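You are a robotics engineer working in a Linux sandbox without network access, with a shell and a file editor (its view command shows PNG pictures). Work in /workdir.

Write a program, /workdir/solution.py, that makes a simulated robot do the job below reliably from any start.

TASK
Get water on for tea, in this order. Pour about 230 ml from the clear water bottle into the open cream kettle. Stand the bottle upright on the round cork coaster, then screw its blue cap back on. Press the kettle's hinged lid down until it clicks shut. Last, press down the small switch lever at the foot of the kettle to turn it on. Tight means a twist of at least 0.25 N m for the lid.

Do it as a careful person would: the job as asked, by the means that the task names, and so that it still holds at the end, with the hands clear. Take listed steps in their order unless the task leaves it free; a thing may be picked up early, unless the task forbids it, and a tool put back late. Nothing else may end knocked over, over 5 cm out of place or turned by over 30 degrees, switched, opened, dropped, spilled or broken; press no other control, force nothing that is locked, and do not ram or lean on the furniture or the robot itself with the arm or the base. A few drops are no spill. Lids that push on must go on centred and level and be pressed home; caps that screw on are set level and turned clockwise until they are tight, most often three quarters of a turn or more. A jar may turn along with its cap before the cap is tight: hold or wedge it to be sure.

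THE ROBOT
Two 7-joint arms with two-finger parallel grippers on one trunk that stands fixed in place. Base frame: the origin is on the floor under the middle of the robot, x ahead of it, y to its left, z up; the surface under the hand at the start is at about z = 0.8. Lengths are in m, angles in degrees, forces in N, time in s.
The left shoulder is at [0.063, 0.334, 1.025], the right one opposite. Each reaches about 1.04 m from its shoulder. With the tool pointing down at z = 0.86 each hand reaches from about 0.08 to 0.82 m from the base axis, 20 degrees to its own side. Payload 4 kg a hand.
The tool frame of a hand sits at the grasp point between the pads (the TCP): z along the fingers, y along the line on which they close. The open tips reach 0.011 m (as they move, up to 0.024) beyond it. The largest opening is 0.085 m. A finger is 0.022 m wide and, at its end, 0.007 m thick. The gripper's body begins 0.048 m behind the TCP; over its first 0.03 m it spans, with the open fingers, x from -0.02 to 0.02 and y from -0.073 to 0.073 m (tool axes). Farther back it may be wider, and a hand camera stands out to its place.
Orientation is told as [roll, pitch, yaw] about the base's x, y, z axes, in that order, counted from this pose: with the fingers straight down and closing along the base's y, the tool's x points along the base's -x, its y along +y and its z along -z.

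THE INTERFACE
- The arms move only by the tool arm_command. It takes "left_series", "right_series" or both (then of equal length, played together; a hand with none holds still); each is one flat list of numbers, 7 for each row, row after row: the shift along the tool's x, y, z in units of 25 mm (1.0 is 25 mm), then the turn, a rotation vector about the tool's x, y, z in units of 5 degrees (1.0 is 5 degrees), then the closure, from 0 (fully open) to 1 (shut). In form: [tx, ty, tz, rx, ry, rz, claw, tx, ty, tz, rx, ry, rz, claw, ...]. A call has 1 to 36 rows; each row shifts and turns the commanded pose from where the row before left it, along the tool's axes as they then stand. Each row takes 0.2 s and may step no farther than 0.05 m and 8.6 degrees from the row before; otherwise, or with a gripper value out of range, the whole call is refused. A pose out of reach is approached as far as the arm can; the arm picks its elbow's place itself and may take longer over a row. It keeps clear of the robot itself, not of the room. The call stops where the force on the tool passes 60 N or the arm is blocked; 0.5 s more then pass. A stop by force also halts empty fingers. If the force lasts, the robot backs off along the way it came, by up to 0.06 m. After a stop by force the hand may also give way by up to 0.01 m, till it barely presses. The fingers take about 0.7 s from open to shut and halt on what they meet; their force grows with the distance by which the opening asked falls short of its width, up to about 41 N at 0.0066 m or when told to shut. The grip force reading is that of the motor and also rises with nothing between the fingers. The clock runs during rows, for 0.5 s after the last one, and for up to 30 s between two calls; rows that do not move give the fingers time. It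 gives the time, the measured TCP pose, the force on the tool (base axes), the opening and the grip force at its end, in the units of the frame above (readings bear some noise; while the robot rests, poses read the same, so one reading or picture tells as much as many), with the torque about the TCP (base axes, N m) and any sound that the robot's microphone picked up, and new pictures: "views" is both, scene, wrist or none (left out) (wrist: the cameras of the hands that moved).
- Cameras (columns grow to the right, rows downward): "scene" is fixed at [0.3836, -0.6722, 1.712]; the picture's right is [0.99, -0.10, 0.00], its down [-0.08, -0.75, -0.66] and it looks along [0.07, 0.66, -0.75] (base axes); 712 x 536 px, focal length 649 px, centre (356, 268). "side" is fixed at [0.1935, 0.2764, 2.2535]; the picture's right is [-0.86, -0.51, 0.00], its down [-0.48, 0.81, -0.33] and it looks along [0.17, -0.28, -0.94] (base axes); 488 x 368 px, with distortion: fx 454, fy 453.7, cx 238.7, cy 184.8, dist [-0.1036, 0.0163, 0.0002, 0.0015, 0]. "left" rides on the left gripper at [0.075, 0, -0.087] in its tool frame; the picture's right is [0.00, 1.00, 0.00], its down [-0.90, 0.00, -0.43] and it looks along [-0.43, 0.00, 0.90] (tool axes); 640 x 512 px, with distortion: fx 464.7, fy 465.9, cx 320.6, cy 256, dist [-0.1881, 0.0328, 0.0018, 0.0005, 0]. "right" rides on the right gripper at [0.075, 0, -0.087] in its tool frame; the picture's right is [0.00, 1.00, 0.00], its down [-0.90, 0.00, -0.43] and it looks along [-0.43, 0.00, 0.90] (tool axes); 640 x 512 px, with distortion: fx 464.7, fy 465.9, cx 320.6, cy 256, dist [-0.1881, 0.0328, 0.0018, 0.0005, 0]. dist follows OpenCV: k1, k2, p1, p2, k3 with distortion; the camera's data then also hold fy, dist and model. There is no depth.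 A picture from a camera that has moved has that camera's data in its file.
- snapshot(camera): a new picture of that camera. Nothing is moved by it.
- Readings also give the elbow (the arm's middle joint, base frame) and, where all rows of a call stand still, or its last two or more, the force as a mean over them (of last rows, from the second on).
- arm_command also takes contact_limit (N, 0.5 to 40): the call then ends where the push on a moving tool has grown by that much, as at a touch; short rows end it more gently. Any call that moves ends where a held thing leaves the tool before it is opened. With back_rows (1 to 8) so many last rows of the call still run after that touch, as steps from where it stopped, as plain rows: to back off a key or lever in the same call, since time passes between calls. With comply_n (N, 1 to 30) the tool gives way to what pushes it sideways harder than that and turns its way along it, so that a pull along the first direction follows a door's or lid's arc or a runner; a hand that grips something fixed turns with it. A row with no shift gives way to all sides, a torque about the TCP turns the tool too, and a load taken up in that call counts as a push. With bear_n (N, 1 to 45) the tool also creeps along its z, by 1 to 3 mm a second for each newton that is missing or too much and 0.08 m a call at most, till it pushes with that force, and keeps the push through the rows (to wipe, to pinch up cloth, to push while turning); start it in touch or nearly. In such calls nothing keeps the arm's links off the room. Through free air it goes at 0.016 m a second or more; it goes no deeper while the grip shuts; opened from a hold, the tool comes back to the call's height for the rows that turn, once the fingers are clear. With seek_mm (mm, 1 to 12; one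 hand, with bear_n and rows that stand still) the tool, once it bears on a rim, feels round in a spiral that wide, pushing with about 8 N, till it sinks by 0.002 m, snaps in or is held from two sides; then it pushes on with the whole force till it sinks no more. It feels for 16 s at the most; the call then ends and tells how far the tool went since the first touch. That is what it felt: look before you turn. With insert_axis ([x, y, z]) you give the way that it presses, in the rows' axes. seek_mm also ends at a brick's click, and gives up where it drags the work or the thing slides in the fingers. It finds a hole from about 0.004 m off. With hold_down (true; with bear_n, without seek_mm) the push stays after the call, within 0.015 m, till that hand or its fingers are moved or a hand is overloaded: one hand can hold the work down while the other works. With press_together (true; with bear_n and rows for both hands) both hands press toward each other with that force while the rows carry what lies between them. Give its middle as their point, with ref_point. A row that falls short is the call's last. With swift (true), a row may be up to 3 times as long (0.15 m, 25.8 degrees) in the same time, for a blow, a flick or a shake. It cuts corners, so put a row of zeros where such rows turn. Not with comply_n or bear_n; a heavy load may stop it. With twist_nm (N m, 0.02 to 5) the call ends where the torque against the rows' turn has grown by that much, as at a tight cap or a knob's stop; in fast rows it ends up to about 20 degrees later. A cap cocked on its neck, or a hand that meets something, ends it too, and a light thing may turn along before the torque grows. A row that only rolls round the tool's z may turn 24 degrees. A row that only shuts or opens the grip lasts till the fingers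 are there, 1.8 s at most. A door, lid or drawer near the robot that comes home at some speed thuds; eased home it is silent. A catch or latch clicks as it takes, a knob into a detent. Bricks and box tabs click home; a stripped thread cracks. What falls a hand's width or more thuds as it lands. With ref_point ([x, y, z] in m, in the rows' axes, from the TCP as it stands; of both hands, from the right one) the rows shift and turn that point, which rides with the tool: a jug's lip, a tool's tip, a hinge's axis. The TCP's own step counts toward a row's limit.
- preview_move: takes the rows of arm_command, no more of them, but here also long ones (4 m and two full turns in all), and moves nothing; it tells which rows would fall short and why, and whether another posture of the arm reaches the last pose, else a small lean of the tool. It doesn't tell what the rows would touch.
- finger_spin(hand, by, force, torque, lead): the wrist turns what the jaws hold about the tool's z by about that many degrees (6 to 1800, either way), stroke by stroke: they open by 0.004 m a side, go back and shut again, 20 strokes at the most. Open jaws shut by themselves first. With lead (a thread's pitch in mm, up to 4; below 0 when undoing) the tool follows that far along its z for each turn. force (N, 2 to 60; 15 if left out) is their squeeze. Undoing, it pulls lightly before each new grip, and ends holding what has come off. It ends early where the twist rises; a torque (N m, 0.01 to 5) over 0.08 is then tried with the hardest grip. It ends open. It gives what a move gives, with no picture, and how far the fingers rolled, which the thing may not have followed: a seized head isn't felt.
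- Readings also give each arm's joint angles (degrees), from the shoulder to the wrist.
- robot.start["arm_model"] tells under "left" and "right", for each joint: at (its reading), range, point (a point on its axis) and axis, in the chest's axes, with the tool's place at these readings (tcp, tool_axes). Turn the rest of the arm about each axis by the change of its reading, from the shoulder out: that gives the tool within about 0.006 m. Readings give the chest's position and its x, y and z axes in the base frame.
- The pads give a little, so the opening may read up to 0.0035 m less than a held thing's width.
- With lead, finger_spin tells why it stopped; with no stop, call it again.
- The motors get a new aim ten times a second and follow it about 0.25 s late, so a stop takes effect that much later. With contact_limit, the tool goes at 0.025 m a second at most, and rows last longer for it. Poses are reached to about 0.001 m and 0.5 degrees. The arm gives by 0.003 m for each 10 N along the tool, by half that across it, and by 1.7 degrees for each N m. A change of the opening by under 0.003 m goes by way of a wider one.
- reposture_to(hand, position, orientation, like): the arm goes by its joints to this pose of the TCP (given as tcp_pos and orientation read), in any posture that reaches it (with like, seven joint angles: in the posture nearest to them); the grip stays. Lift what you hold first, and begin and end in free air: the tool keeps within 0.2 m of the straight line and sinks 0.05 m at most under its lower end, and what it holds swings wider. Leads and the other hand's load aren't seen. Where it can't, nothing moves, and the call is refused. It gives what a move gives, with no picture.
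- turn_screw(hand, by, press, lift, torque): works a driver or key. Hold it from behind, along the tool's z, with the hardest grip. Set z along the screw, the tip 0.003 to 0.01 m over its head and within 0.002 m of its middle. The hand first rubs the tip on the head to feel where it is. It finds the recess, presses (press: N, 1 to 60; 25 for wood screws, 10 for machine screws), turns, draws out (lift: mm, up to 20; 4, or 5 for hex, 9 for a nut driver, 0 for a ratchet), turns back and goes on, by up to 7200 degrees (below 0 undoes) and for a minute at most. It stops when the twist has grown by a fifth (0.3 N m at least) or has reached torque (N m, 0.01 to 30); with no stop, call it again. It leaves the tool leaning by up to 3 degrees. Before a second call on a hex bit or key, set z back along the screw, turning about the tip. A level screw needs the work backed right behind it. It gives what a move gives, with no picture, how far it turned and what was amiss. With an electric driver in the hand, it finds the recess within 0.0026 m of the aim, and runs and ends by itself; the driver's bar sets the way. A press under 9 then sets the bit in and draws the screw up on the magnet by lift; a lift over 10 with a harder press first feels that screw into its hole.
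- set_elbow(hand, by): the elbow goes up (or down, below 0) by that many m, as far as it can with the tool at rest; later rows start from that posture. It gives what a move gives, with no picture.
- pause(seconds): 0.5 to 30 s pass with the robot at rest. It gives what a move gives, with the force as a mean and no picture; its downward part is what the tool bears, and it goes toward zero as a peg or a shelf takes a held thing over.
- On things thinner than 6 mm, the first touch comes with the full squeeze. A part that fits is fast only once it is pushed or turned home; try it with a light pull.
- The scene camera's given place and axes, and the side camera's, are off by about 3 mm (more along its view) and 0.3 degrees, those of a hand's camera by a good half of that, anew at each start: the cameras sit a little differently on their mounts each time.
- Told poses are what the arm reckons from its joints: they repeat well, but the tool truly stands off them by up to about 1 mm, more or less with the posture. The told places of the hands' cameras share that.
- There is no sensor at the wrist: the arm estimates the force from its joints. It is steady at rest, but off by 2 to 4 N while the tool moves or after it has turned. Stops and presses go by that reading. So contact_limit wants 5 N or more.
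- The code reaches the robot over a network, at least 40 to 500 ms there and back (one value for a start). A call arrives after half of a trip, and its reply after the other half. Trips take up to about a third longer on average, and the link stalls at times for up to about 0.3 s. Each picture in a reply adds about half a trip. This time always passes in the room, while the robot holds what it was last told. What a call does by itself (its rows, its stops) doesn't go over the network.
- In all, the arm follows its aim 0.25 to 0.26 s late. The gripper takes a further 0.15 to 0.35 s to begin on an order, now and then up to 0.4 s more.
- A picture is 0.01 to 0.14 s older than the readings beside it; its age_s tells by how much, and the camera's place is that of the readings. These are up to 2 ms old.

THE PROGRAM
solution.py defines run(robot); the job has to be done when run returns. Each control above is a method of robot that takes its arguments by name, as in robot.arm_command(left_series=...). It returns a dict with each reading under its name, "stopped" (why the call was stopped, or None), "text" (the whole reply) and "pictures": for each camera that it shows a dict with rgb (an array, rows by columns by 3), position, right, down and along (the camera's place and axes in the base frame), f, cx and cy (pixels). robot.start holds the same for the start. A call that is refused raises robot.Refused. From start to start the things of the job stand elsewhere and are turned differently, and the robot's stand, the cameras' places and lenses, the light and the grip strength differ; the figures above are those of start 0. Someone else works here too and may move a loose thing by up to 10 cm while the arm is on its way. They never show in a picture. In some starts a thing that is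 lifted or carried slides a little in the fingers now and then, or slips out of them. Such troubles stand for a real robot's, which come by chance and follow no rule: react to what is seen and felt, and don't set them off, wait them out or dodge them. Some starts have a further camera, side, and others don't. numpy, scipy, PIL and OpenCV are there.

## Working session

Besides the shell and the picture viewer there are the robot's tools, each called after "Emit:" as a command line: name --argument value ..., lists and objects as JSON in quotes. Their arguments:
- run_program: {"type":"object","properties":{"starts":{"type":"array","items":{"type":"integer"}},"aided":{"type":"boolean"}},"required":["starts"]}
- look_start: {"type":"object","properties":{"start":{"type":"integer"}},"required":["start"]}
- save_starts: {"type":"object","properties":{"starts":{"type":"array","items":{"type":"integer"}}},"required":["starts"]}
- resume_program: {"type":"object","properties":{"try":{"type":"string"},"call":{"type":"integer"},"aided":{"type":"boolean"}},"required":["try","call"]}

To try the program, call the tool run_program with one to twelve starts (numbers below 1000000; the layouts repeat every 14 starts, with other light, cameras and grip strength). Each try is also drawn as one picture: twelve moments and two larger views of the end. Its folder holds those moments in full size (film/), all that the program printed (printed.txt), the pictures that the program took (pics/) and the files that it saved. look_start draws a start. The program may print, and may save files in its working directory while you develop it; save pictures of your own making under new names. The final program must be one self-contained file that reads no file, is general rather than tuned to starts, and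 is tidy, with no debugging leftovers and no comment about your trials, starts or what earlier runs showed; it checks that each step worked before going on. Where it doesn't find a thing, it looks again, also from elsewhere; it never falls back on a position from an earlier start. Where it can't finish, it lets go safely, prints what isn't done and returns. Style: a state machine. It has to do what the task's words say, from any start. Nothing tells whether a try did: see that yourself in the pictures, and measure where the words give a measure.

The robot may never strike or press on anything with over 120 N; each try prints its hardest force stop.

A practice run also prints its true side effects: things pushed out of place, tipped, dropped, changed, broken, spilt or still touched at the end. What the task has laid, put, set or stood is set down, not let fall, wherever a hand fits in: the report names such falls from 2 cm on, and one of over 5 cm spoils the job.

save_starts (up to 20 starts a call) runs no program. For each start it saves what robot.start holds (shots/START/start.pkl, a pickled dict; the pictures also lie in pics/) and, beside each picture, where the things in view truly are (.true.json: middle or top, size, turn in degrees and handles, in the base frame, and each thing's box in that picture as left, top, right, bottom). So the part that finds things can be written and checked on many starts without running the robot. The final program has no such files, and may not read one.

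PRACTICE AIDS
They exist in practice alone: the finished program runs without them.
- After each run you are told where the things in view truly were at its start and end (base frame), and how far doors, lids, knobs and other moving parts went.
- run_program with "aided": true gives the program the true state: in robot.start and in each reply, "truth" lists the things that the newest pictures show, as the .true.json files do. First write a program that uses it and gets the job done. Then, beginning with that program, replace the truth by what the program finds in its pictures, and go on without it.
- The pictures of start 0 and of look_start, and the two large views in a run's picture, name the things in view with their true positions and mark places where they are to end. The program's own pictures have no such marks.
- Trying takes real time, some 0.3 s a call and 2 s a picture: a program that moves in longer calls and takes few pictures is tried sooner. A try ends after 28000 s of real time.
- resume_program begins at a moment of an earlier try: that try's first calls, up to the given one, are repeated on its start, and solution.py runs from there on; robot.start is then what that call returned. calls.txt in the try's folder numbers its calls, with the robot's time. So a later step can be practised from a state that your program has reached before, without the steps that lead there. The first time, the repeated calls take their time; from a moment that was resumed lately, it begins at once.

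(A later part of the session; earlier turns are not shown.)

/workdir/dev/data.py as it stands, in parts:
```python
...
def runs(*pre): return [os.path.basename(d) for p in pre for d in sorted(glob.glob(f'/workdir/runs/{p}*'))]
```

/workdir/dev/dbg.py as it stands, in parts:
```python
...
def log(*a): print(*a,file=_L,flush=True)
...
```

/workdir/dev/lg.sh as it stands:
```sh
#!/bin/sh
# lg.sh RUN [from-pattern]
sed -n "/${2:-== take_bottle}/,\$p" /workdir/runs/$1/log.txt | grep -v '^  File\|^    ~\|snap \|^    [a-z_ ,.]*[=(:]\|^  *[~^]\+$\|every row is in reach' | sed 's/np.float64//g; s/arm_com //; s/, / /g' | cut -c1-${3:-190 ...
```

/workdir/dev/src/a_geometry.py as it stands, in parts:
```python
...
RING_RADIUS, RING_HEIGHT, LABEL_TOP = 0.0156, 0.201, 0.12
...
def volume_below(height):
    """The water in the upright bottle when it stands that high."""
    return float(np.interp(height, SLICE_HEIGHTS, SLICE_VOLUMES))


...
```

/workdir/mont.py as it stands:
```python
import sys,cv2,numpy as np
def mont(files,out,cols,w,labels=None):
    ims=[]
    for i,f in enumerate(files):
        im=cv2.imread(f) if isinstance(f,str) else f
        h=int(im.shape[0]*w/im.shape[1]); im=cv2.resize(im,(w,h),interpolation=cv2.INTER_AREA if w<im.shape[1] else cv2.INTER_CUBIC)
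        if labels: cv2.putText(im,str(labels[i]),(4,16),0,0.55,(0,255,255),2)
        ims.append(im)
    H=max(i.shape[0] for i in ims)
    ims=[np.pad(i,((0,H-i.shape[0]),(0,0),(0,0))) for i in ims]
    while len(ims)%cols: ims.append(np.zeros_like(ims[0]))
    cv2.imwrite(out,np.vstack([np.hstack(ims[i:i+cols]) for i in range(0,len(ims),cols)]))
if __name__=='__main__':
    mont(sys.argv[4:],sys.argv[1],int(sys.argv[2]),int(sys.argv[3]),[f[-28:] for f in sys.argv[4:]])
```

Emit:
run_program --starts '[112,113,114,115,116,117,118,119,120,121,122,123]' --aided false

```text
start 112: the program ran to its end; ended at 371 s after 142 calls; force stops 0; side effects: none; picture: runs/025_start112/film.png
truly, at the start (base frame, m): water bottle middle [0.716, -0.034, 0.906], turned 76.0 degrees; kettle middle [0.55, -0.284, 0.914], turned -90.0 degrees; coaster top [0.428, 0.259, 0.806], turned 88.0 degrees; kettle lid middle [0.55, -0.305, 1.072], turned to 82.0 degrees (shut 0.0, open 82.0); kettle switch middle [0.453, -0.308, 0.838], turned to 0.0 degrees (shut 0.0, open 14.0); spray bottle trigger middle [0.62, 0.267, 1.025], turned to -0.0 degrees (shut 0.0, open 20.0); lid middle [0.58, -0.04, 0.907], turned -90.0 degrees; tumbler middle [0.43, 0.1, 0.846], turned -90.0 degrees; mug middle [0.44, -0.04, 0.847], turned -120.0 degrees; tea tin middle [0.58, -0.04, 0.856], turned -90.0 degrees; spray bottle middle [0.62, 0.23, 0.935], turned -90.0 degrees
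truly, at the end (base frame, m): water bottle middle [0.432, 0.261, 0.912], turned 124.0 degrees; kettle middle [0.55, -0.284, 0.914], turned -90.0 degrees; coaster top [0.428, 0.259, 0.806], turned 88.0 degrees; kettle lid middle [0.551, -0.256, 1.015], turned to -0.0 degrees (shut 0.0, open 82.0); kettle switch middle [0.454, -0.307, 0.828], turned to 14.0 degrees (shut 0.0, open 14.0); lid middle [0.432, 0.261, 1.016], turned -90.0 degrees; bookend middle [0.62, 0.616, 1.56], turned -90.0 degrees; spray bottle trigger middle [0.62, 0.267, 1.025], turned to -0.0 degrees (shut 0.0, open 20.0); dish cloth middle [0.521, 0.539, 0.801], its own corners [[0.36, 0.692, 0.801], [0.368, 0.389, 0.802], [0.672, 0.392, 0.801], [0.664, 0.694, 0.803]], 100% lying open; first commentary volume middle [0.633, 0.473, 1.602], turned -90.0 degrees; kettle base middle [0.55, -0.252, 0.811], turned -90.0 degrees; hymnal middle [0.613, 0.338, 1.57], turned -90.0 degrees; daily readings book middle [0.618, 0.363, 1.582], turned -90.0 degrees
truly, parts that move: kettle lid turns from 0 (shut) to 82 (open) degrees: 82 at the start, -0 to 82 on the way, -0 at the end; kettle switch turns from 0 (shut) to 14 (open) degrees: 0 at the start, 0 to 14 on the way, 14 at the end; spray bottle trigger turns from 0 (shut) to 20 (open) degrees: -0 at the start, -0 to -0 on the way, -0 at the end; top sideboard drawer slides from 0 (shut) to 308 (open) mm: 0 at the start, 0 to 0 on the way, 0 at the end

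start 113: the program ran to its end; ended at 374 s after 142 calls; force stops 0; side effects: none; picture: runs/025_start113/film.png
truly, at the start (base frame, m): water bottle middle [0.773, 0.127, 0.906], turned -108.0 degrees; kettle middle [0.65, -0.234, 0.914], turned -90.0 degrees; coaster top [0.476, 0.31, 0.806], turned -93.0 degrees; kettle lid middle [0.65, -0.255, 1.072], turned to 82.0 degrees (shut 0.0, open 82.0); kettle switch middle [0.553, -0.258, 0.838], turned to 0.0 degrees (shut 0.0, open 14.0); tumbler middle [0.53, 0.15, 0.846], turned -90.0 degrees; mug middle [0.54, 0.01, 0.847], turned -120.0 degrees
truly, at the end (base frame, m): water bottle middle [0.48, 0.317, 0.912], turned -84.0 degrees; kettle middle [0.65, -0.234, 0.914], turned -90.0 degrees; coaster top [0.481, 0.31, 0.806], turned -94.0 degrees; kettle lid middle [0.651, -0.206, 1.015], turned to -0.0 degrees (shut 0.0, open 82.0); kettle switch middle [0.554, -0.257, 0.829], turned to 14.0 degrees (shut 0.0, open 14.0); lid middle [0.48, 0.317, 1.016], turned -85.0 degrees; spray bottle trigger middle [0.72, 0.317, 1.025], turned to -0.0 degrees (shut 0.0, open 20.0)
truly, parts that move: kettle lid turns from 0 (shut) to 82 (open) degrees: 82 at the start, -0 to 82 on the way, -0 at the end; kettle switch turns from 0 (shut) to 14 (open) degrees: 0 at the start, 0 to 14 on the way, 14 at the end; spray bottle trigger turns from 0 (shut) to 20 (open) degrees: -0 at the start, -0 to -0 on the way, -0 at the end; top sideboard drawer slides from 0 (shut) to 308 (open) mm: 0 at the start, 0 to 0 on the way, 0 at the end; right sideboard door turns from 0 (shut) to 108 (open) degrees: 0 at the start, 0 to 0 on the way, 0 at the end

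start 114: the program ran to its end; ended at 340 s after 141 calls; force stops 0; side effects: none; picture: runs/025_start114/film.png
truly, at the start (base frame, m): water bottle middle [0.669, 0.131, 0.906], turned 5.0 degrees; kettle middle [0.55, -0.234, 0.914], turned -90.0 degrees; coaster top [0.408, 0.293, 0.806], turned -109.0 degrees; kettle lid middle [0.55, -0.255, 1.072], turned to 82.0 degrees (shut 0.0, open 82.0); kettle switch middle [0.453, -0.258, 0.838], turned to 0.0 degrees (shut 0.0, open 14.0); teaspoon middle [0.385, -0.1, 0.807], turned -85.0 degrees; lid middle [0.58, 0.01, 0.907], turned -90.0 degrees; mug middle [0.44, 0.01, 0.847], turned -120.0 degrees
truly, at the end (base frame, m): water bottle middle [0.406, 0.293, 0.912], turned 35.0 degrees; kettle middle [0.55, -0.234, 0.914], turned -90.0 degrees; coaster top [0.408, 0.294, 0.806], turned -109.0 degrees; kettle lid middle [0.551, -0.206, 1.015], turned to -0.0 degrees (shut 0.0, open 82.0); kettle switch middle [0.454, -0.257, 0.828], turned to 14.0 degrees (shut 0.0, open 14.0); lid middle [0.406, 0.293, 1.016], turned -154.0 degrees; hymnal middle [0.613, 0.388, 1.57], turned -90.0 degrees; daily readings book middle [0.618, 0.413, 1.582], turned -90.0 degrees; dish cloth middle [0.521, 0.589, 0.801], its own corners [[0.36, 0.742, 0.801], [0.368, 0.439, 0.802], [0.672, 0.442, 0.801], [0.664, 0.744, 0.803]], 100% lying open; bookend middle [0.62, 0.328, 1.56], turned -90.0 degrees; first commentary volume middle [0.633, 0.523, 1.602], turned -90.0 degrees; word studies book middle [0.628, 0.446, 1.595], turned -90.0 degrees; second commentary volume middle [0.633, 0.486, 1.602], turned -90.0 degrees
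truly, parts that move: kettle lid turns from 0 (shut) to 82 (open) degrees: 82 at the start, -0 to 82 on the way, -0 at the end; kettle switch turns from 0 (shut) to 14 (open) degrees: 0 at the start, 0 to 14 on the way, 14 at the end; spray bottle trigger turns from 0 (shut) to 20 (open) degrees: -0 at the start, -0 to -0 on the way, -0 at the end; top sideboard drawer slides from 0 (shut) to 308 (open) mm: 0 at the start, 0 to 0 on the way, 0 at the end

start 115: the program ran to its end; ended at 372 s after 141 calls; force stops 0; side effects: none; picture: runs/025_start115/film.png
truly, at the start (base frame, m): water bottle middle [0.701, 0.12, 0.906], turned 88.0 degrees; kettle middle [0.65, -0.283, 0.914], turned -90.0 degrees; coaster top [0.525, 0.263, 0.806], turned -25.0 degrees; kettle lid middle [0.651, -0.305, 1.072], turned to 82.0 degrees (shut 0.0, open 82.0); kettle switch middle [0.553, -0.307, 0.838], turned to 0.0 degrees (shut 0.0, open 14.0); teaspoon middle [0.485, -0.15, 0.807], turned -85.0 degrees
truly, at the end (base frame, m): water bottle middle [0.529, 0.265, 0.912], turned 123.0 degrees; kettle middle [0.65, -0.283, 0.914], turned -90.0 degrees; coaster top [0.525, 0.264, 0.806], turned -25.0 degrees; kettle lid middle [0.651, -0.255, 1.015], turned to -0.0 degrees (shut 0.0, open 82.0); kettle switch middle [0.554, -0.307, 0.828], turned to 14.0 degrees (shut 0.0, open 14.0); lid middle [0.529, 0.265, 1.016], turned -80.0 degrees
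truly, parts that move: kettle lid turns from 0 (shut) to 82 (open) degrees: 82 at the start, -0 to 82 on the way, -0 at the end; kettle switch turns from 0 (shut) to 14 (open) degrees: 0 at the start, 0 to 14 on the way, 14 at the end; spray bottle trigger turns from 0 (shut) to 20 (open) degrees: -0 at the start, -0 to -0 on the way, -0 at the end; top sideboard drawer slides from 0 (shut) to 308 (open) mm: 0 at the start, 0 to 0 on the way, 0 at the end; right sideboard door turns from 0 (shut) to 108 (open) degrees: 0 at the start, 0 to 0 on the way, 0 at the end

start 116: the program ran to its end; ended at 348 s after 145 calls; force stops 0; side effects: none; picture: runs/025_start116/film.png
truly, at the start (base frame, m): water bottle middle [0.702, 0.113, 0.906], turned -32.0 degrees; kettle middle [0.6, -0.233, 0.914], turned -90.0 degrees; coaster top [0.447, 0.356, 0.806], turned -84.0 degrees; kettle lid middle [0.601, -0.255, 1.072], turned to 82.0 degrees (shut 0.0, open 82.0); kettle switch middle [0.503, -0.257, 0.838], turned to 0.0 degrees (shut 0.0, open 14.0); mug middle [0.49, 0.01, 0.847], turned -120.0 degrees; tumbler middle [0.48, 0.15, 0.846], turned -90.0 degrees; lid middle [0.63, 0.01, 0.907], turned -90.0 degrees; teaspoon middle [0.435, -0.1, 0.807], turned -85.0 degrees
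truly, at the end (base frame, m): water bottle middle [0.453, 0.357, 0.912], turned 4.0 degrees; kettle middle [0.6, -0.233, 0.914], turned -90.0 degrees; coaster top [0.448, 0.356, 0.806], turned -84.0 degrees; kettle lid middle [0.601, -0.205, 1.015], turned to -0.0 degrees (shut 0.0, open 82.0); kettle switch middle [0.504, -0.257, 0.828], turned to 14.0 degrees (shut 0.0, open 14.0); lid middle [0.453, 0.357, 1.016], turned -151.0 degrees; dish cloth middle [0.571, 0.589, 0.801], its own corners [[0.41, 0.742, 0.801], [0.418, 0.439, 0.802], [0.722, 0.442, 0.801], [0.714, 0.744, 0.803]], 100% lying open
truly, parts that move: kettle lid turns from 0 (shut) to 82 (open) degrees: 82 at the start, -0 to 82 on the way, -0 at the end; kettle switch turns from 0 (shut) to 14 (open) degrees: 0 at the start, 0 to 14 on the way, 14 at the end; spray bottle trigger turns from 0 (shut) to 20 (open) degrees: -0 at the start, -0 to -0 on the way, -0 at the end; top sideboard drawer slides from 0 (shut) to 308 (open) mm: 0 at the start, 0 to 0 on the way, 0 at the end; right sideboard door turns from 0 (shut) to 108 (open) degrees: 0 at the start, 0 to 0 on the way, 0 at the end

start 117: the program ran to its end; ended at 347 s after 139 calls; force stops 0; side effects: none; picture: runs/025_start117/film.png
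truly, at the start (base frame, m): water bottle middle [0.802, 0.168, 0.906], turned -47.0 degrees; kettle middle [0.65, -0.184, 0.914], turned -90.0 degrees; coaster top [0.583, 0.396, 0.806], turned 22.0 degrees; kettle lid middle [0.651, -0.205, 1.072], turned to 82.0 degrees (shut 0.0, open 82.0); kettle switch middle [0.553, -0.208, 0.838], turned to 0.0 degrees (shut 0.0, open 14.0); tumbler middle [0.53, 0.2, 0.846], turned -90.0 degrees; teaspoon middle [0.485, -0.05, 0.807], turned -85.0 degrees; mug middle [0.54, 0.06, 0.847], turned -120.0 degrees
truly, at the end (base frame, m): water bottle middle [0.586, 0.395, 0.912], turned 5.0 degrees; kettle middle [0.65, -0.184, 0.914], turned -90.0 degrees; coaster top [0.583, 0.397, 0.806], turned 22.0 degrees; kettle lid middle [0.651, -0.156, 1.015], turned to -0.0 degrees (shut 0.0, open 82.0); kettle switch middle [0.554, -0.207, 0.828], turned to 14.0 degrees (shut 0.0, open 14.0); lid middle [0.586, 0.395, 1.016], turned -154.0 degrees
truly, parts that move: kettle lid turns from 0 (shut) to 82 (open) degrees: 82 at the start, -0 to 82 on the way, -0 at the end; kettle switch turns from 0 (shut) to 14 (open) degrees: 0 at the start, 0 to 14 on the way, 14 at the end; spray bottle trigger turns from 0 (shut) to 20 (open) degrees: -0 at the start, -0 to -0 on the way, -0 at the end; top sideboard drawer slides from 0 (shut) to 308 (open) mm: 0 at the start, 0 to 0 on the way, 0 at the end; right sideboard door turns from 0 (shut) to 108 (open) degrees: 0 at the start, 0 to 0 on the way, 0 at the end

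start 118: the program ran to its end; ended at 403 s after 141 calls; force stops 0; side effects: none; picture: runs/025_start118/film.png
truly, at the start (base frame, m): water bottle middle [0.741, 0.116, 0.906], turned -107.0 degrees; kettle middle [0.6, -0.234, 0.914], turned -90.0 degrees; coaster top [0.443, 0.304, 0.806], turned -103.0 degrees; kettle lid middle [0.6, -0.255, 1.072], turned to 82.0 degrees (shut 0.0, open 82.0); kettle switch middle [0.503, -0.258, 0.838], turned to 0.0 degrees (shut 0.0, open 14.0); teaspoon middle [0.435, -0.1, 0.807], turned -85.0 degrees; mug middle [0.49, 0.01, 0.847], turned -120.0 degrees
truly, at the end (base frame, m): water bottle middle [0.446, 0.301, 0.912], turned -73.0 degrees; kettle middle [0.6, -0.234, 0.914], turned -90.0 degrees; coaster top [0.443, 0.305, 0.806], turned -103.0 degrees; kettle lid middle [0.601, -0.206, 1.015], turned to -0.0 degrees (shut 0.0, open 82.0); kettle switch middle [0.504, -0.257, 0.828], turned to 14.0 degrees (shut 0.0, open 14.0); lid middle [0.446, 0.301, 1.016], turned -150.0 degrees; spray bottle trigger middle [0.67, 0.317, 1.025], turned to -0.0 degrees (shut 0.0, open 20.0); bookend middle [0.67, 0.666, 1.56], turned -90.0 degrees; dish cloth middle [0.571, 0.589, 0.801], its own corners [[0.41, 0.742, 0.801], [0.418, 0.439, 0.802], [0.722, 0.442, 0.801], [0.714, 0.744, 0.803]], 100% lying open
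truly, parts that move: kettle lid turns from 0 (shut) to 82 (open) degrees: 82 at the start, -0 to 82 on the way, -0 at the end; kettle switch turns from 0 (shut) to 14 (open) degrees: 0 at the start, 0 to 14 on the way, 14 at the end; spray bottle trigger turns from 0 (shut) to 20 (open) degrees: -0 at the start, -0 to -0 on the way, -0 at the end; top sideboard drawer slides from 0 (shut) to 308 (open) mm: 0 at the start, 0 to 0 on the way, 0 at the end

start 119: the program ran to its end; ended at 343 s after 141 calls; force stops 0; side effects: none; picture: runs/025_start119/film.png
truly, at the start (base frame, m): water bottle middle [0.697, -0.008, 0.906], turned -5.0 degrees; kettle middle [0.55, -0.284, 0.914], turned -90.0 degrees; coaster top [0.466, 0.32, 0.806], turned 70.0 degrees; kettle lid middle [0.55, -0.305, 1.072], turned to 82.0 degrees (shut 0.0, open 82.0); kettle switch middle [0.453, -0.308, 0.838], turned to 0.0 degrees (shut 0.0, open 14.0); spray bottle trigger middle [0.62, 0.267, 1.025], turned to -0.0 degrees (shut 0.0, open 20.0); tumbler middle [0.43, 0.1, 0.846], turned -90.0 degrees; lid middle [0.58, -0.04, 0.907], turned -90.0 degrees; mug middle [0.44, -0.04, 0.847], turned -120.0 degrees; teaspoon middle [0.385, -0.15, 0.807], turned -85.0 degrees; spray bottle middle [0.62, 0.23, 0.935], turned -90.0 degrees; lid middle [0.53, 0.17, 0.806], turned -90.0 degrees
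truly, at the end (base frame, m): water bottle middle [0.464, 0.322, 0.912], turned 55.0 degrees; kettle middle [0.55, -0.284, 0.914], turned -90.0 degrees; coaster top [0.466, 0.321, 0.806], turned 70.0 degrees; kettle lid middle [0.551, -0.256, 1.015], turned to -0.0 degrees (shut 0.0, open 82.0); kettle switch middle [0.454, -0.307, 0.828], turned to 14.0 degrees (shut 0.0, open 14.0); lid middle [0.464, 0.322, 1.016], turned -159.0 degrees; bookend middle [0.62, 0.616, 1.56], turned -90.0 degrees; dish cloth middle [0.521, 0.539, 0.801], its own corners [[0.36, 0.692, 0.801], [0.368, 0.389, 0.802], [0.672, 0.392, 0.801], [0.664, 0.694, 0.803]], 100% lying open; first commentary volume middle [0.633, 0.473, 1.602], turned -90.0 degrees; kettle base middle [0.55, -0.252, 0.811], turned -90.0 degrees; hymnal middle [0.613, 0.338, 1.57], turned -90.0 degrees; daily readings book middle [0.618, 0.363, 1.582], turned -90.0 degrees
truly, parts that move: kettle lid turns from 0 (shut) to 82 (open) degrees: 82 at the start, -0 to 82 on the way, -0 at the end; kettle switch turns from 0 (shut) to 14 (open) degrees: 0 at the start, 0 to 14 on the way, 14 at the end; spray bottle trigger turns from 0 (shut) to 20 (open) degrees: -0 at the start, -0 to -0 on the way, -0 at the end; top sideboard drawer slides from 0 (shut) to 308 (open) mm: 0 at the start, 0 to 0 on the way, 0 at the end

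start 120: the program ran to its end; ended at 376 s after 142 calls; force stops 0; side effects: none; picture: runs/025_start120/film.png
truly, at the start (base frame, m): water bottle middle [0.705, 0.111, 0.906], turned 23.0 degrees; kettle middle [0.6, -0.234, 0.914], turned -90.0 degrees; coaster top [0.449, 0.269, 0.806], turned -64.0 degrees; kettle lid middle [0.6, -0.255, 1.072], turned to 82.0 degrees (shut 0.0, open 82.0); kettle switch middle [0.503, -0.258, 0.838], turned to 0.0 degrees (shut 0.0, open 14.0); tumbler middle [0.48, 0.15, 0.846], turned -90.0 degrees; spray bottle trigger middle [0.67, 0.317, 1.025], turned to -0.0 degrees (shut 0.0, open 20.0); mug middle [0.49, 0.01, 0.847], turned -120.0 degrees; lid middle [0.63, 0.01, 0.907], turned -90.0 degrees; teaspoon middle [0.435, -0.1, 0.807], turned -85.0 degrees; coaster middle [0.449, 0.269, 0.803], turned -64.0 degrees
truly, at the end (base frame, m): water bottle middle [0.454, 0.27, 0.912], turned 60.0 degrees; kettle middle [0.6, -0.234, 0.914], turned -90.0 degrees; coaster top [0.449, 0.269, 0.806], turned -63.0 degrees; kettle lid middle [0.601, -0.206, 1.015], turned to -0.0 degrees (shut 0.0, open 82.0); kettle switch middle [0.504, -0.257, 0.829], turned to 14.0 degrees (shut 0.0, open 14.0); lid middle [0.454, 0.27, 1.016], turned -152.0 degrees; spray bottle trigger middle [0.67, 0.317, 1.025], turned to -0.0 degrees (shut 0.0, open 20.0); bookend middle [0.67, 0.666, 1.56], turned -90.0 degrees; dish cloth middle [0.571, 0.589, 0.801], its own corners [[0.41, 0.742, 0.801], [0.418, 0.439, 0.802], [0.722, 0.442, 0.801], [0.714, 0.744, 0.803]], 100% lying open
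truly, parts that move: kettle lid turns from 0 (shut) to 82 (open) degrees: 82 at the start, -0 to 82 on the way, -0 at the end; kettle switch turns from 0 (shut) to 14 (open) degrees: 0 at the start, 0 to 14 on the way, 14 at the end; spray bottle trigger turns from 0 (shut) to 20 (open) degrees: -0 at the start, -0 to -0 on the way, -0 at the end; top sideboard drawer slides from 0 (shut) to 308 (open) mm: 0 at the start, 0 to 0 on the way, 0 at the end

start 121: the program ran to its end; ended at 338 s after 142 calls; force stops 0; side effects: none; picture: runs/025_start121/film.png
truly, at the start (base frame, m): water bottle middle [0.793, 0.023, 0.906], turned 173.0 degrees; kettle middle [0.65, -0.284, 0.914], turned -90.0 degrees; coaster top [0.529, 0.286, 0.806], turned 64.0 degrees; kettle lid middle [0.65, -0.305, 1.072], turned to 82.0 degrees (shut 0.0, open 82.0); kettle switch middle [0.553, -0.308, 0.838], turned to 0.0 degrees (shut 0.0, open 14.0); tumbler middle [0.53, 0.1, 0.846], turned -90.0 degrees; spray bottle trigger middle [0.72, 0.267, 1.025], turned to -0.0 degrees (shut 0.0, open 20.0); mug middle [0.54, -0.04, 0.847], turned -120.0 degrees
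truly, at the end (base frame, m): water bottle middle [0.534, 0.287, 0.912], turned -146.0 degrees; kettle middle [0.65, -0.284, 0.914], turned -90.0 degrees; coaster top [0.529, 0.287, 0.806], turned 64.0 degrees; kettle lid middle [0.651, -0.256, 1.015], turned to -0.0 degrees (shut 0.0, open 82.0); kettle switch middle [0.554, -0.307, 0.828], turned to 14.0 degrees (shut 0.0, open 14.0); lid middle [0.535, 0.287, 1.016], turned -79.0 degrees
truly, parts that move: kettle lid turns from 0 (shut) to 82 (open) degrees: 82 at the start, -0 to 82 on the way, -0 at the end; kettle switch turns from 0 (shut) to 14 (open) degrees: 0 at the start, 0 to 14 on the way, 14 at the end; spray bottle trigger turns from 0 (shut) to 20 (open) degrees: -0 at the start, -0 to -0 on the way, -0 at the end; top sideboard drawer slides from 0 (shut) to 308 (open) mm: 0 at the start, 0 to 0 on the way, 0 at the end; right sideboard door turns from 0 (shut) to 108 (open) degrees: 0 at the start, 0 to 0 on the way, 0 at the end
solution.py:1294: RuntimeWarning: invalid value encountered in arccos
  _wrap(Hand,'wait',lambda a,r:'tilt %.2f'%np.degrees(np.arccos((a[0].axes@GRIP_FRAME)[2,2])))

start 122: the program ran to its end; ended at 363 s after 140 calls; force stops 0; side effects: none; picture: runs/025_start122/film.png
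truly, at the start (base frame, m): water bottle middle [0.812, 0.177, 0.906], turned 130.0 degrees; kettle middle [0.65, -0.234, 0.914], turned -90.0 degrees; coaster top [0.598, 0.355, 0.806], turned -138.0 degrees; kettle lid middle [0.65, -0.255, 1.072], turned to 82.0 degrees (shut 0.0, open 82.0); kettle switch middle [0.553, -0.258, 0.838], turned to 0.0 degrees (shut 0.0, open 14.0); teaspoon middle [0.485, -0.1, 0.807], turned -85.0 degrees
truly, at the end (base frame, m): water bottle middle [0.598, 0.354, 0.912], turned 156.0 degrees; kettle middle [0.65, -0.234, 0.914], turned -90.0 degrees; coaster top [0.598, 0.355, 0.806], turned -138.0 degrees; kettle lid middle [0.651, -0.206, 1.015], turned to -0.0 degrees (shut 0.0, open 82.0); kettle switch middle [0.554, -0.257, 0.828], turned to 14.0 degrees (shut 0.0, open 14.0); lid middle [0.598, 0.354, 1.016], turned -162.0 degrees; spray bottle trigger middle [0.72, 0.317, 1.025], turned to -0.0 degrees (shut 0.0, open 20.0)
truly, parts that move: kettle lid turns from 0 (shut) to 82 (open) degrees: 82 at the start, -0 to 82 on the way, -0 at the end; kettle switch turns from 0 (shut) to 14 (open) degrees: 0 at the start, 0 to 14 on the way, 14 at the end; spray bottle trigger turns from 0 (shut) to 20 (open) degrees: -0 at the start, -0 to -0 on the way, -0 at the end; top sideboard drawer slides from 0 (shut) to 308 (open) mm: 0 at the start, 0 to 0 on the way, 0 at the end; right sideboard door turns from 0 (shut) to 108 (open) degrees: 0 at the start, 0 to 0 on the way, 0 at the end

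start 123: the program ran to its end; ended at 353 s after 143 calls; force stops 0; side effects: none; picture: runs/025_start123/film.png
truly, at the start (base frame, m): water bottle middle [0.696, -0.037, 0.906], turned 100.0 degrees; kettle middle [0.55, -0.283, 0.914], turned -90.0 degrees; coaster top [0.444, 0.284, 0.806], turned 66.0 degrees; kettle lid middle [0.551, -0.305, 1.072], turned to 82.0 degrees (shut 0.0, open 82.0); kettle switch middle [0.453, -0.307, 0.838], turned to 0.0 degrees (shut 0.0, open 14.0); spray bottle trigger middle [0.62, 0.267, 1.025], turned to -0.0 degrees (shut 0.0, open 20.0); lid middle [0.58, -0.04, 0.907], turned -90.0 degrees; mug middle [0.44, -0.04, 0.847], turned -120.0 degrees; tumbler middle [0.43, 0.1, 0.846], turned -90.0 degrees
truly, at the end (base frame, m): water bottle middle [0.438, 0.281, 0.912], turned 154.0 degrees; kettle middle [0.55, -0.283, 0.914], turned -90.0 degrees; coaster top [0.443, 0.285, 0.806], turned 65.0 degrees; kettle lid middle [0.551, -0.255, 1.015], turned to -0.0 degrees (shut 0.0, open 82.0); kettle switch middle [0.454, -0.307, 0.829], turned to 14.0 degrees (shut 0.0, open 14.0); lid middle [0.438, 0.281, 1.016], turned -76.0 degrees; spray bottle trigger middle [0.62, 0.267, 1.025], turned to -0.0 degrees (shut 0.0, open 20.0); dish cloth middle [0.521, 0.539, 0.801], its own corners [[0.36, 0.692, 0.801], [0.368, 0.389, 0.802], [0.672, 0.392, 0.801], [0.664, 0.694, 0.803]], 100% lying open; kettle base middle [0.55, -0.252, 0.811], turned -90.0 degrees; hymnal middle [0.613, 0.338, 1.57], turned -90.0 degrees; daily readings book middle [0.618, 0.364, 1.582], turned -90.0 degrees
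truly, parts that move: kettle lid turns from 0 (shut) to 82 (open) degrees: 82 at the start, -0 to 82 on the way, -0 at the end; kettle switch turns from 0 (shut) to 14 (open) degrees: 0 at the start, 0 to 14 on the way, 14 at the end; spray bottle trigger turns from 0 (shut) to 20 (open) degrees: -0 at the start, -0 to -0 on the way, -0 at the end; top sideboard drawer slides from 0 (shut) to 308 (open) mm: 0 at the start, 0 to 0 on the way, 0 at the end
```

```bash
cd /workdir/dev && cat > margins.py <<'E'
from data import *
from collections import defaultdict
F=defaultdict(list)
for run in runs(*sys.argv[1:]):
    L=open(f'/workdir/runs/{run}/log.txt').read(); st=None
    for l in L.split('\n'):
        if l.startswith('=='): st=l.split()[1]
        m=re.match(r' +search (\w+) .* fit ([-\d.]+) d \[(.*)\]',l)
        if m: F[st,m[1]].append((float(m[2]),run[4:]))
    w=[np.array(x.split(),float) for x in re.findall(r'search water_shape \[(.*?)\]',L)]
    ring=re.findall(r'look_at_held_bottle \((.*?), (.*?), array\(\[(.*?)\]',L)
    full=volume_below(w[0][2]); left=volume_below(RING_HEIGHT-np.linalg.norm(np.array(eval(ring[-1][2]))/1000-w[-1])) if len(w)>1 else np.nan
    print(run[4:],'full %.0f poured %.0f'%(full,full-left),'tilt',re.findall(r'tilt ([\d.]+)',L)[:1],'lean/slid',[(float(a),float(b)) for a,b,_ in ring if float(a) or float(b)],'cap',re.findall(r'lower_cap ([-\d.]+)',L),re.findall(r'first touch: (\[.*?\])',L),re.findall(r'rolled: ([\d.]+)',L),re.findall(r"heard: ([^']*)",L),re.findall('!! SETBACK (.*)',L),L.count('REFUSED') or '')
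for k,v in F.items(): print(k,sorted(v)[:3])
E
python3 margins.py 025
```

```text
start112 full 403 poured 227 tilt ['88.96'] lean/slid [] cap ['0.1', '-6.7'] [] ['259.0'] ['click', 'click'] [] 
start113 full 405 poured 190 tilt ['88.37'] lean/slid [] cap ['0.0', '0.5'] ['[0.0052, -0.0007, 0.0003]'] ['273.0'] ['click', 'click'] [] 
start114 full 404 poured 241 tilt ['88.66'] lean/slid [] cap ['-0.0', '-6.6'] [] ['259.0'] ['click', 'click'] [] 
start115 full 404 poured 214 tilt ['88.78'] lean/slid [] cap ['0.4', '-6.7'] [] ['263.0'] ['click', 'click'] [] 
start116 full 403 poured 244 tilt ['88.98'] lean/slid [] cap ['-1.1', '0.0'] ['[0.0017, 0.0013, -0.0062]'] ['251.0'] ['click', 'click'] [] 
start117 full 402 poured 226 tilt ['89.17'] lean/slid [] cap ['-0.2', '-6.4'] [] ['259.0'] ['click', 'click'] [] 
start118 full 403 poured 215 tilt ['88.56'] lean/slid [] cap ['0.2', '-6.8'] [] ['259.0'] ['click', 'click'] [] 
start119 full 402 poured 233 tilt ['88.83'] lean/slid [] cap ['-0.2', '-6.5'] [] ['259.0'] ['click', 'click'] [] 
start120 full 403 poured 222 tilt ['88.90'] lean/slid [] cap ['-0.1', '-0.1'] ['[0.0018, 0.0027, -0.0061]'] ['259.0'] ['click', 'click'] [] 
start121 full 405 poured 236 tilt ['88.83'] lean/slid [] cap ['-0.2', '0.2'] ['[0.0014, 0.0002, -0.0062]'] ['263.0'] ['click', 'click'] [] 
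start122 full 404 poured 233 tilt ['88.65'] lean/slid [] cap ['-0.1', '-6.7'] [] ['259.0'] ['click', 'click'] [] 
start123 full 405 poured 251 tilt ['88.65'] lean/slid [] cap ['0.3', '-0.4'] ['[0.0009, -0.001, -0.0061]'] ['247.0'] ['click', 'click'] [] 
('survey', 'body') [(0.65, 'start119'), (0.68, 'start114'), (0.69, 'start112')]
('take_bottle', 'ring_shape') [(0.61, 'start120'), (0.61, 'start123'), (0.69, 'start116')]
('take_bottle', 'water_shape') [(0.48, 'start123'), (0.53, 'start113'), (0.54, 'start119')]
('pour', 'kettle_rim') [(0.61, 'start113'), (0.61, 'start114'), (0.61, 'start115')]
('pour', 'water_shape') [(0.55, 'start123'), (0.57, 'start118'), (0.64, 'start113')]
('stand_bottle', 'coaster_shape') [(0.61, 'start115'), (0.61, 'start116'), (0.63, 'start112')]
('stand_bottle', 'ring_shape') [(0.74, 'start120'), (0.76, 'start119'), (0.76, 'start122')]
('take_cap', 'cap_shape') [(0.94, 'start122'), (0.96, 'start116'), (0.96, 'start122')]
('set_cap', 'ring_shape') [(0.68, 'start115'), (0.71, 'start115'), (0.72, 'start113')]
('set_cap', 'cap_shape') [(0.89, 'start113'), (0.89, 'start114'), (0.89, 'start115')]
('screw_cap', 'cap_shape') [(0.67, 'start123'), (0.72, 'start121'), (0.85, 'start115')]
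('shut_lid', 'body') [(0.74, 'start116'), (0.75, 'start115'), (0.75, 'start116')]
```

```bash
cd /workdir && dev/lg.sh 025_start113 '== set_cap' 260 | sed -E 's/ q \[[^]]*\]//' | sed -n '/look_at_held_cap/,/is_capped/p'
```

```text
    look_at_held_cap [ 0.0012 -0.0008  0.0264]
    search ring_shape [0.4787 0.3162 1.007 ] fit 0.73 d [-0.4  0.1  0. ]
98 l t 246.7 [0.4794 0.3235 1.0576] w 0.0312 F [-2.0 -5.5 0.3]  
99 l t 249.3 [0.4798 0.3227 1.0454] w 0.0312 F [-0.4 -0.8 1.9] {'contact_limit': 5} ["stopped in row 10 (left hand): the force on the tool changed by as much as was asked; the commanded pose now lies on the row's line as far along as t
    lower_cap 0.0
100 l t 250.3 [0.4796 0.3161 1.057] w 0.0312 F [1.0 -0.7 -2.0]  
101 l t 251.2 [0.4797 0.3147 1.058] w 0.0312 F [0.3 -0.9 -2.9]  
102 l t 253.4 [0.4793 0.3145 1.0459] w 0.0312 F [0.3 1.8 3.1] {'contact_limit': 5} ["stopped in row 8 (left hand): the force on the tool changed by as much as was asked; the commanded pose now lies on the row's line as far along as th
    lower_cap 0.5
103 l t 271.0 [0.4851 0.3136 1.0387] w 0.0312 F [-4.7 5.1 9.1] {'bear_n': 8 'seek_mm': 5} ['the left tool went since the first touch: [0.0052 -0.0007 0.0003]']
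== screw_cap after call 103 cpu 37 lean 0.0 full 404.70670991419155
104 finger_ l t 291.2 [0.4824 0.3172 1.0367] w 0.0476 F [0.4 2.2 1.2] {'by': 360 'force': 20 'torque': 0.5 'lead': 2.7} ['fingers rolled: 273.0' 'strokes: 3' 'stopped: the twist at the wrist rose to the torque asked for']
105 l t 292.7 [0.4823 0.3172 1.0367] w 0.0496 F [0.0 2.4 1.4]  
106 l t 294.0 [0.4821 0.3167 1.0802] w 0.0496 F [0.2 4.3 1.3]  
    search cap_shape [0.4824 0.318  1.01  ] fit 1.00 d [3.7 1.8 0. ]
    is_capped True
```

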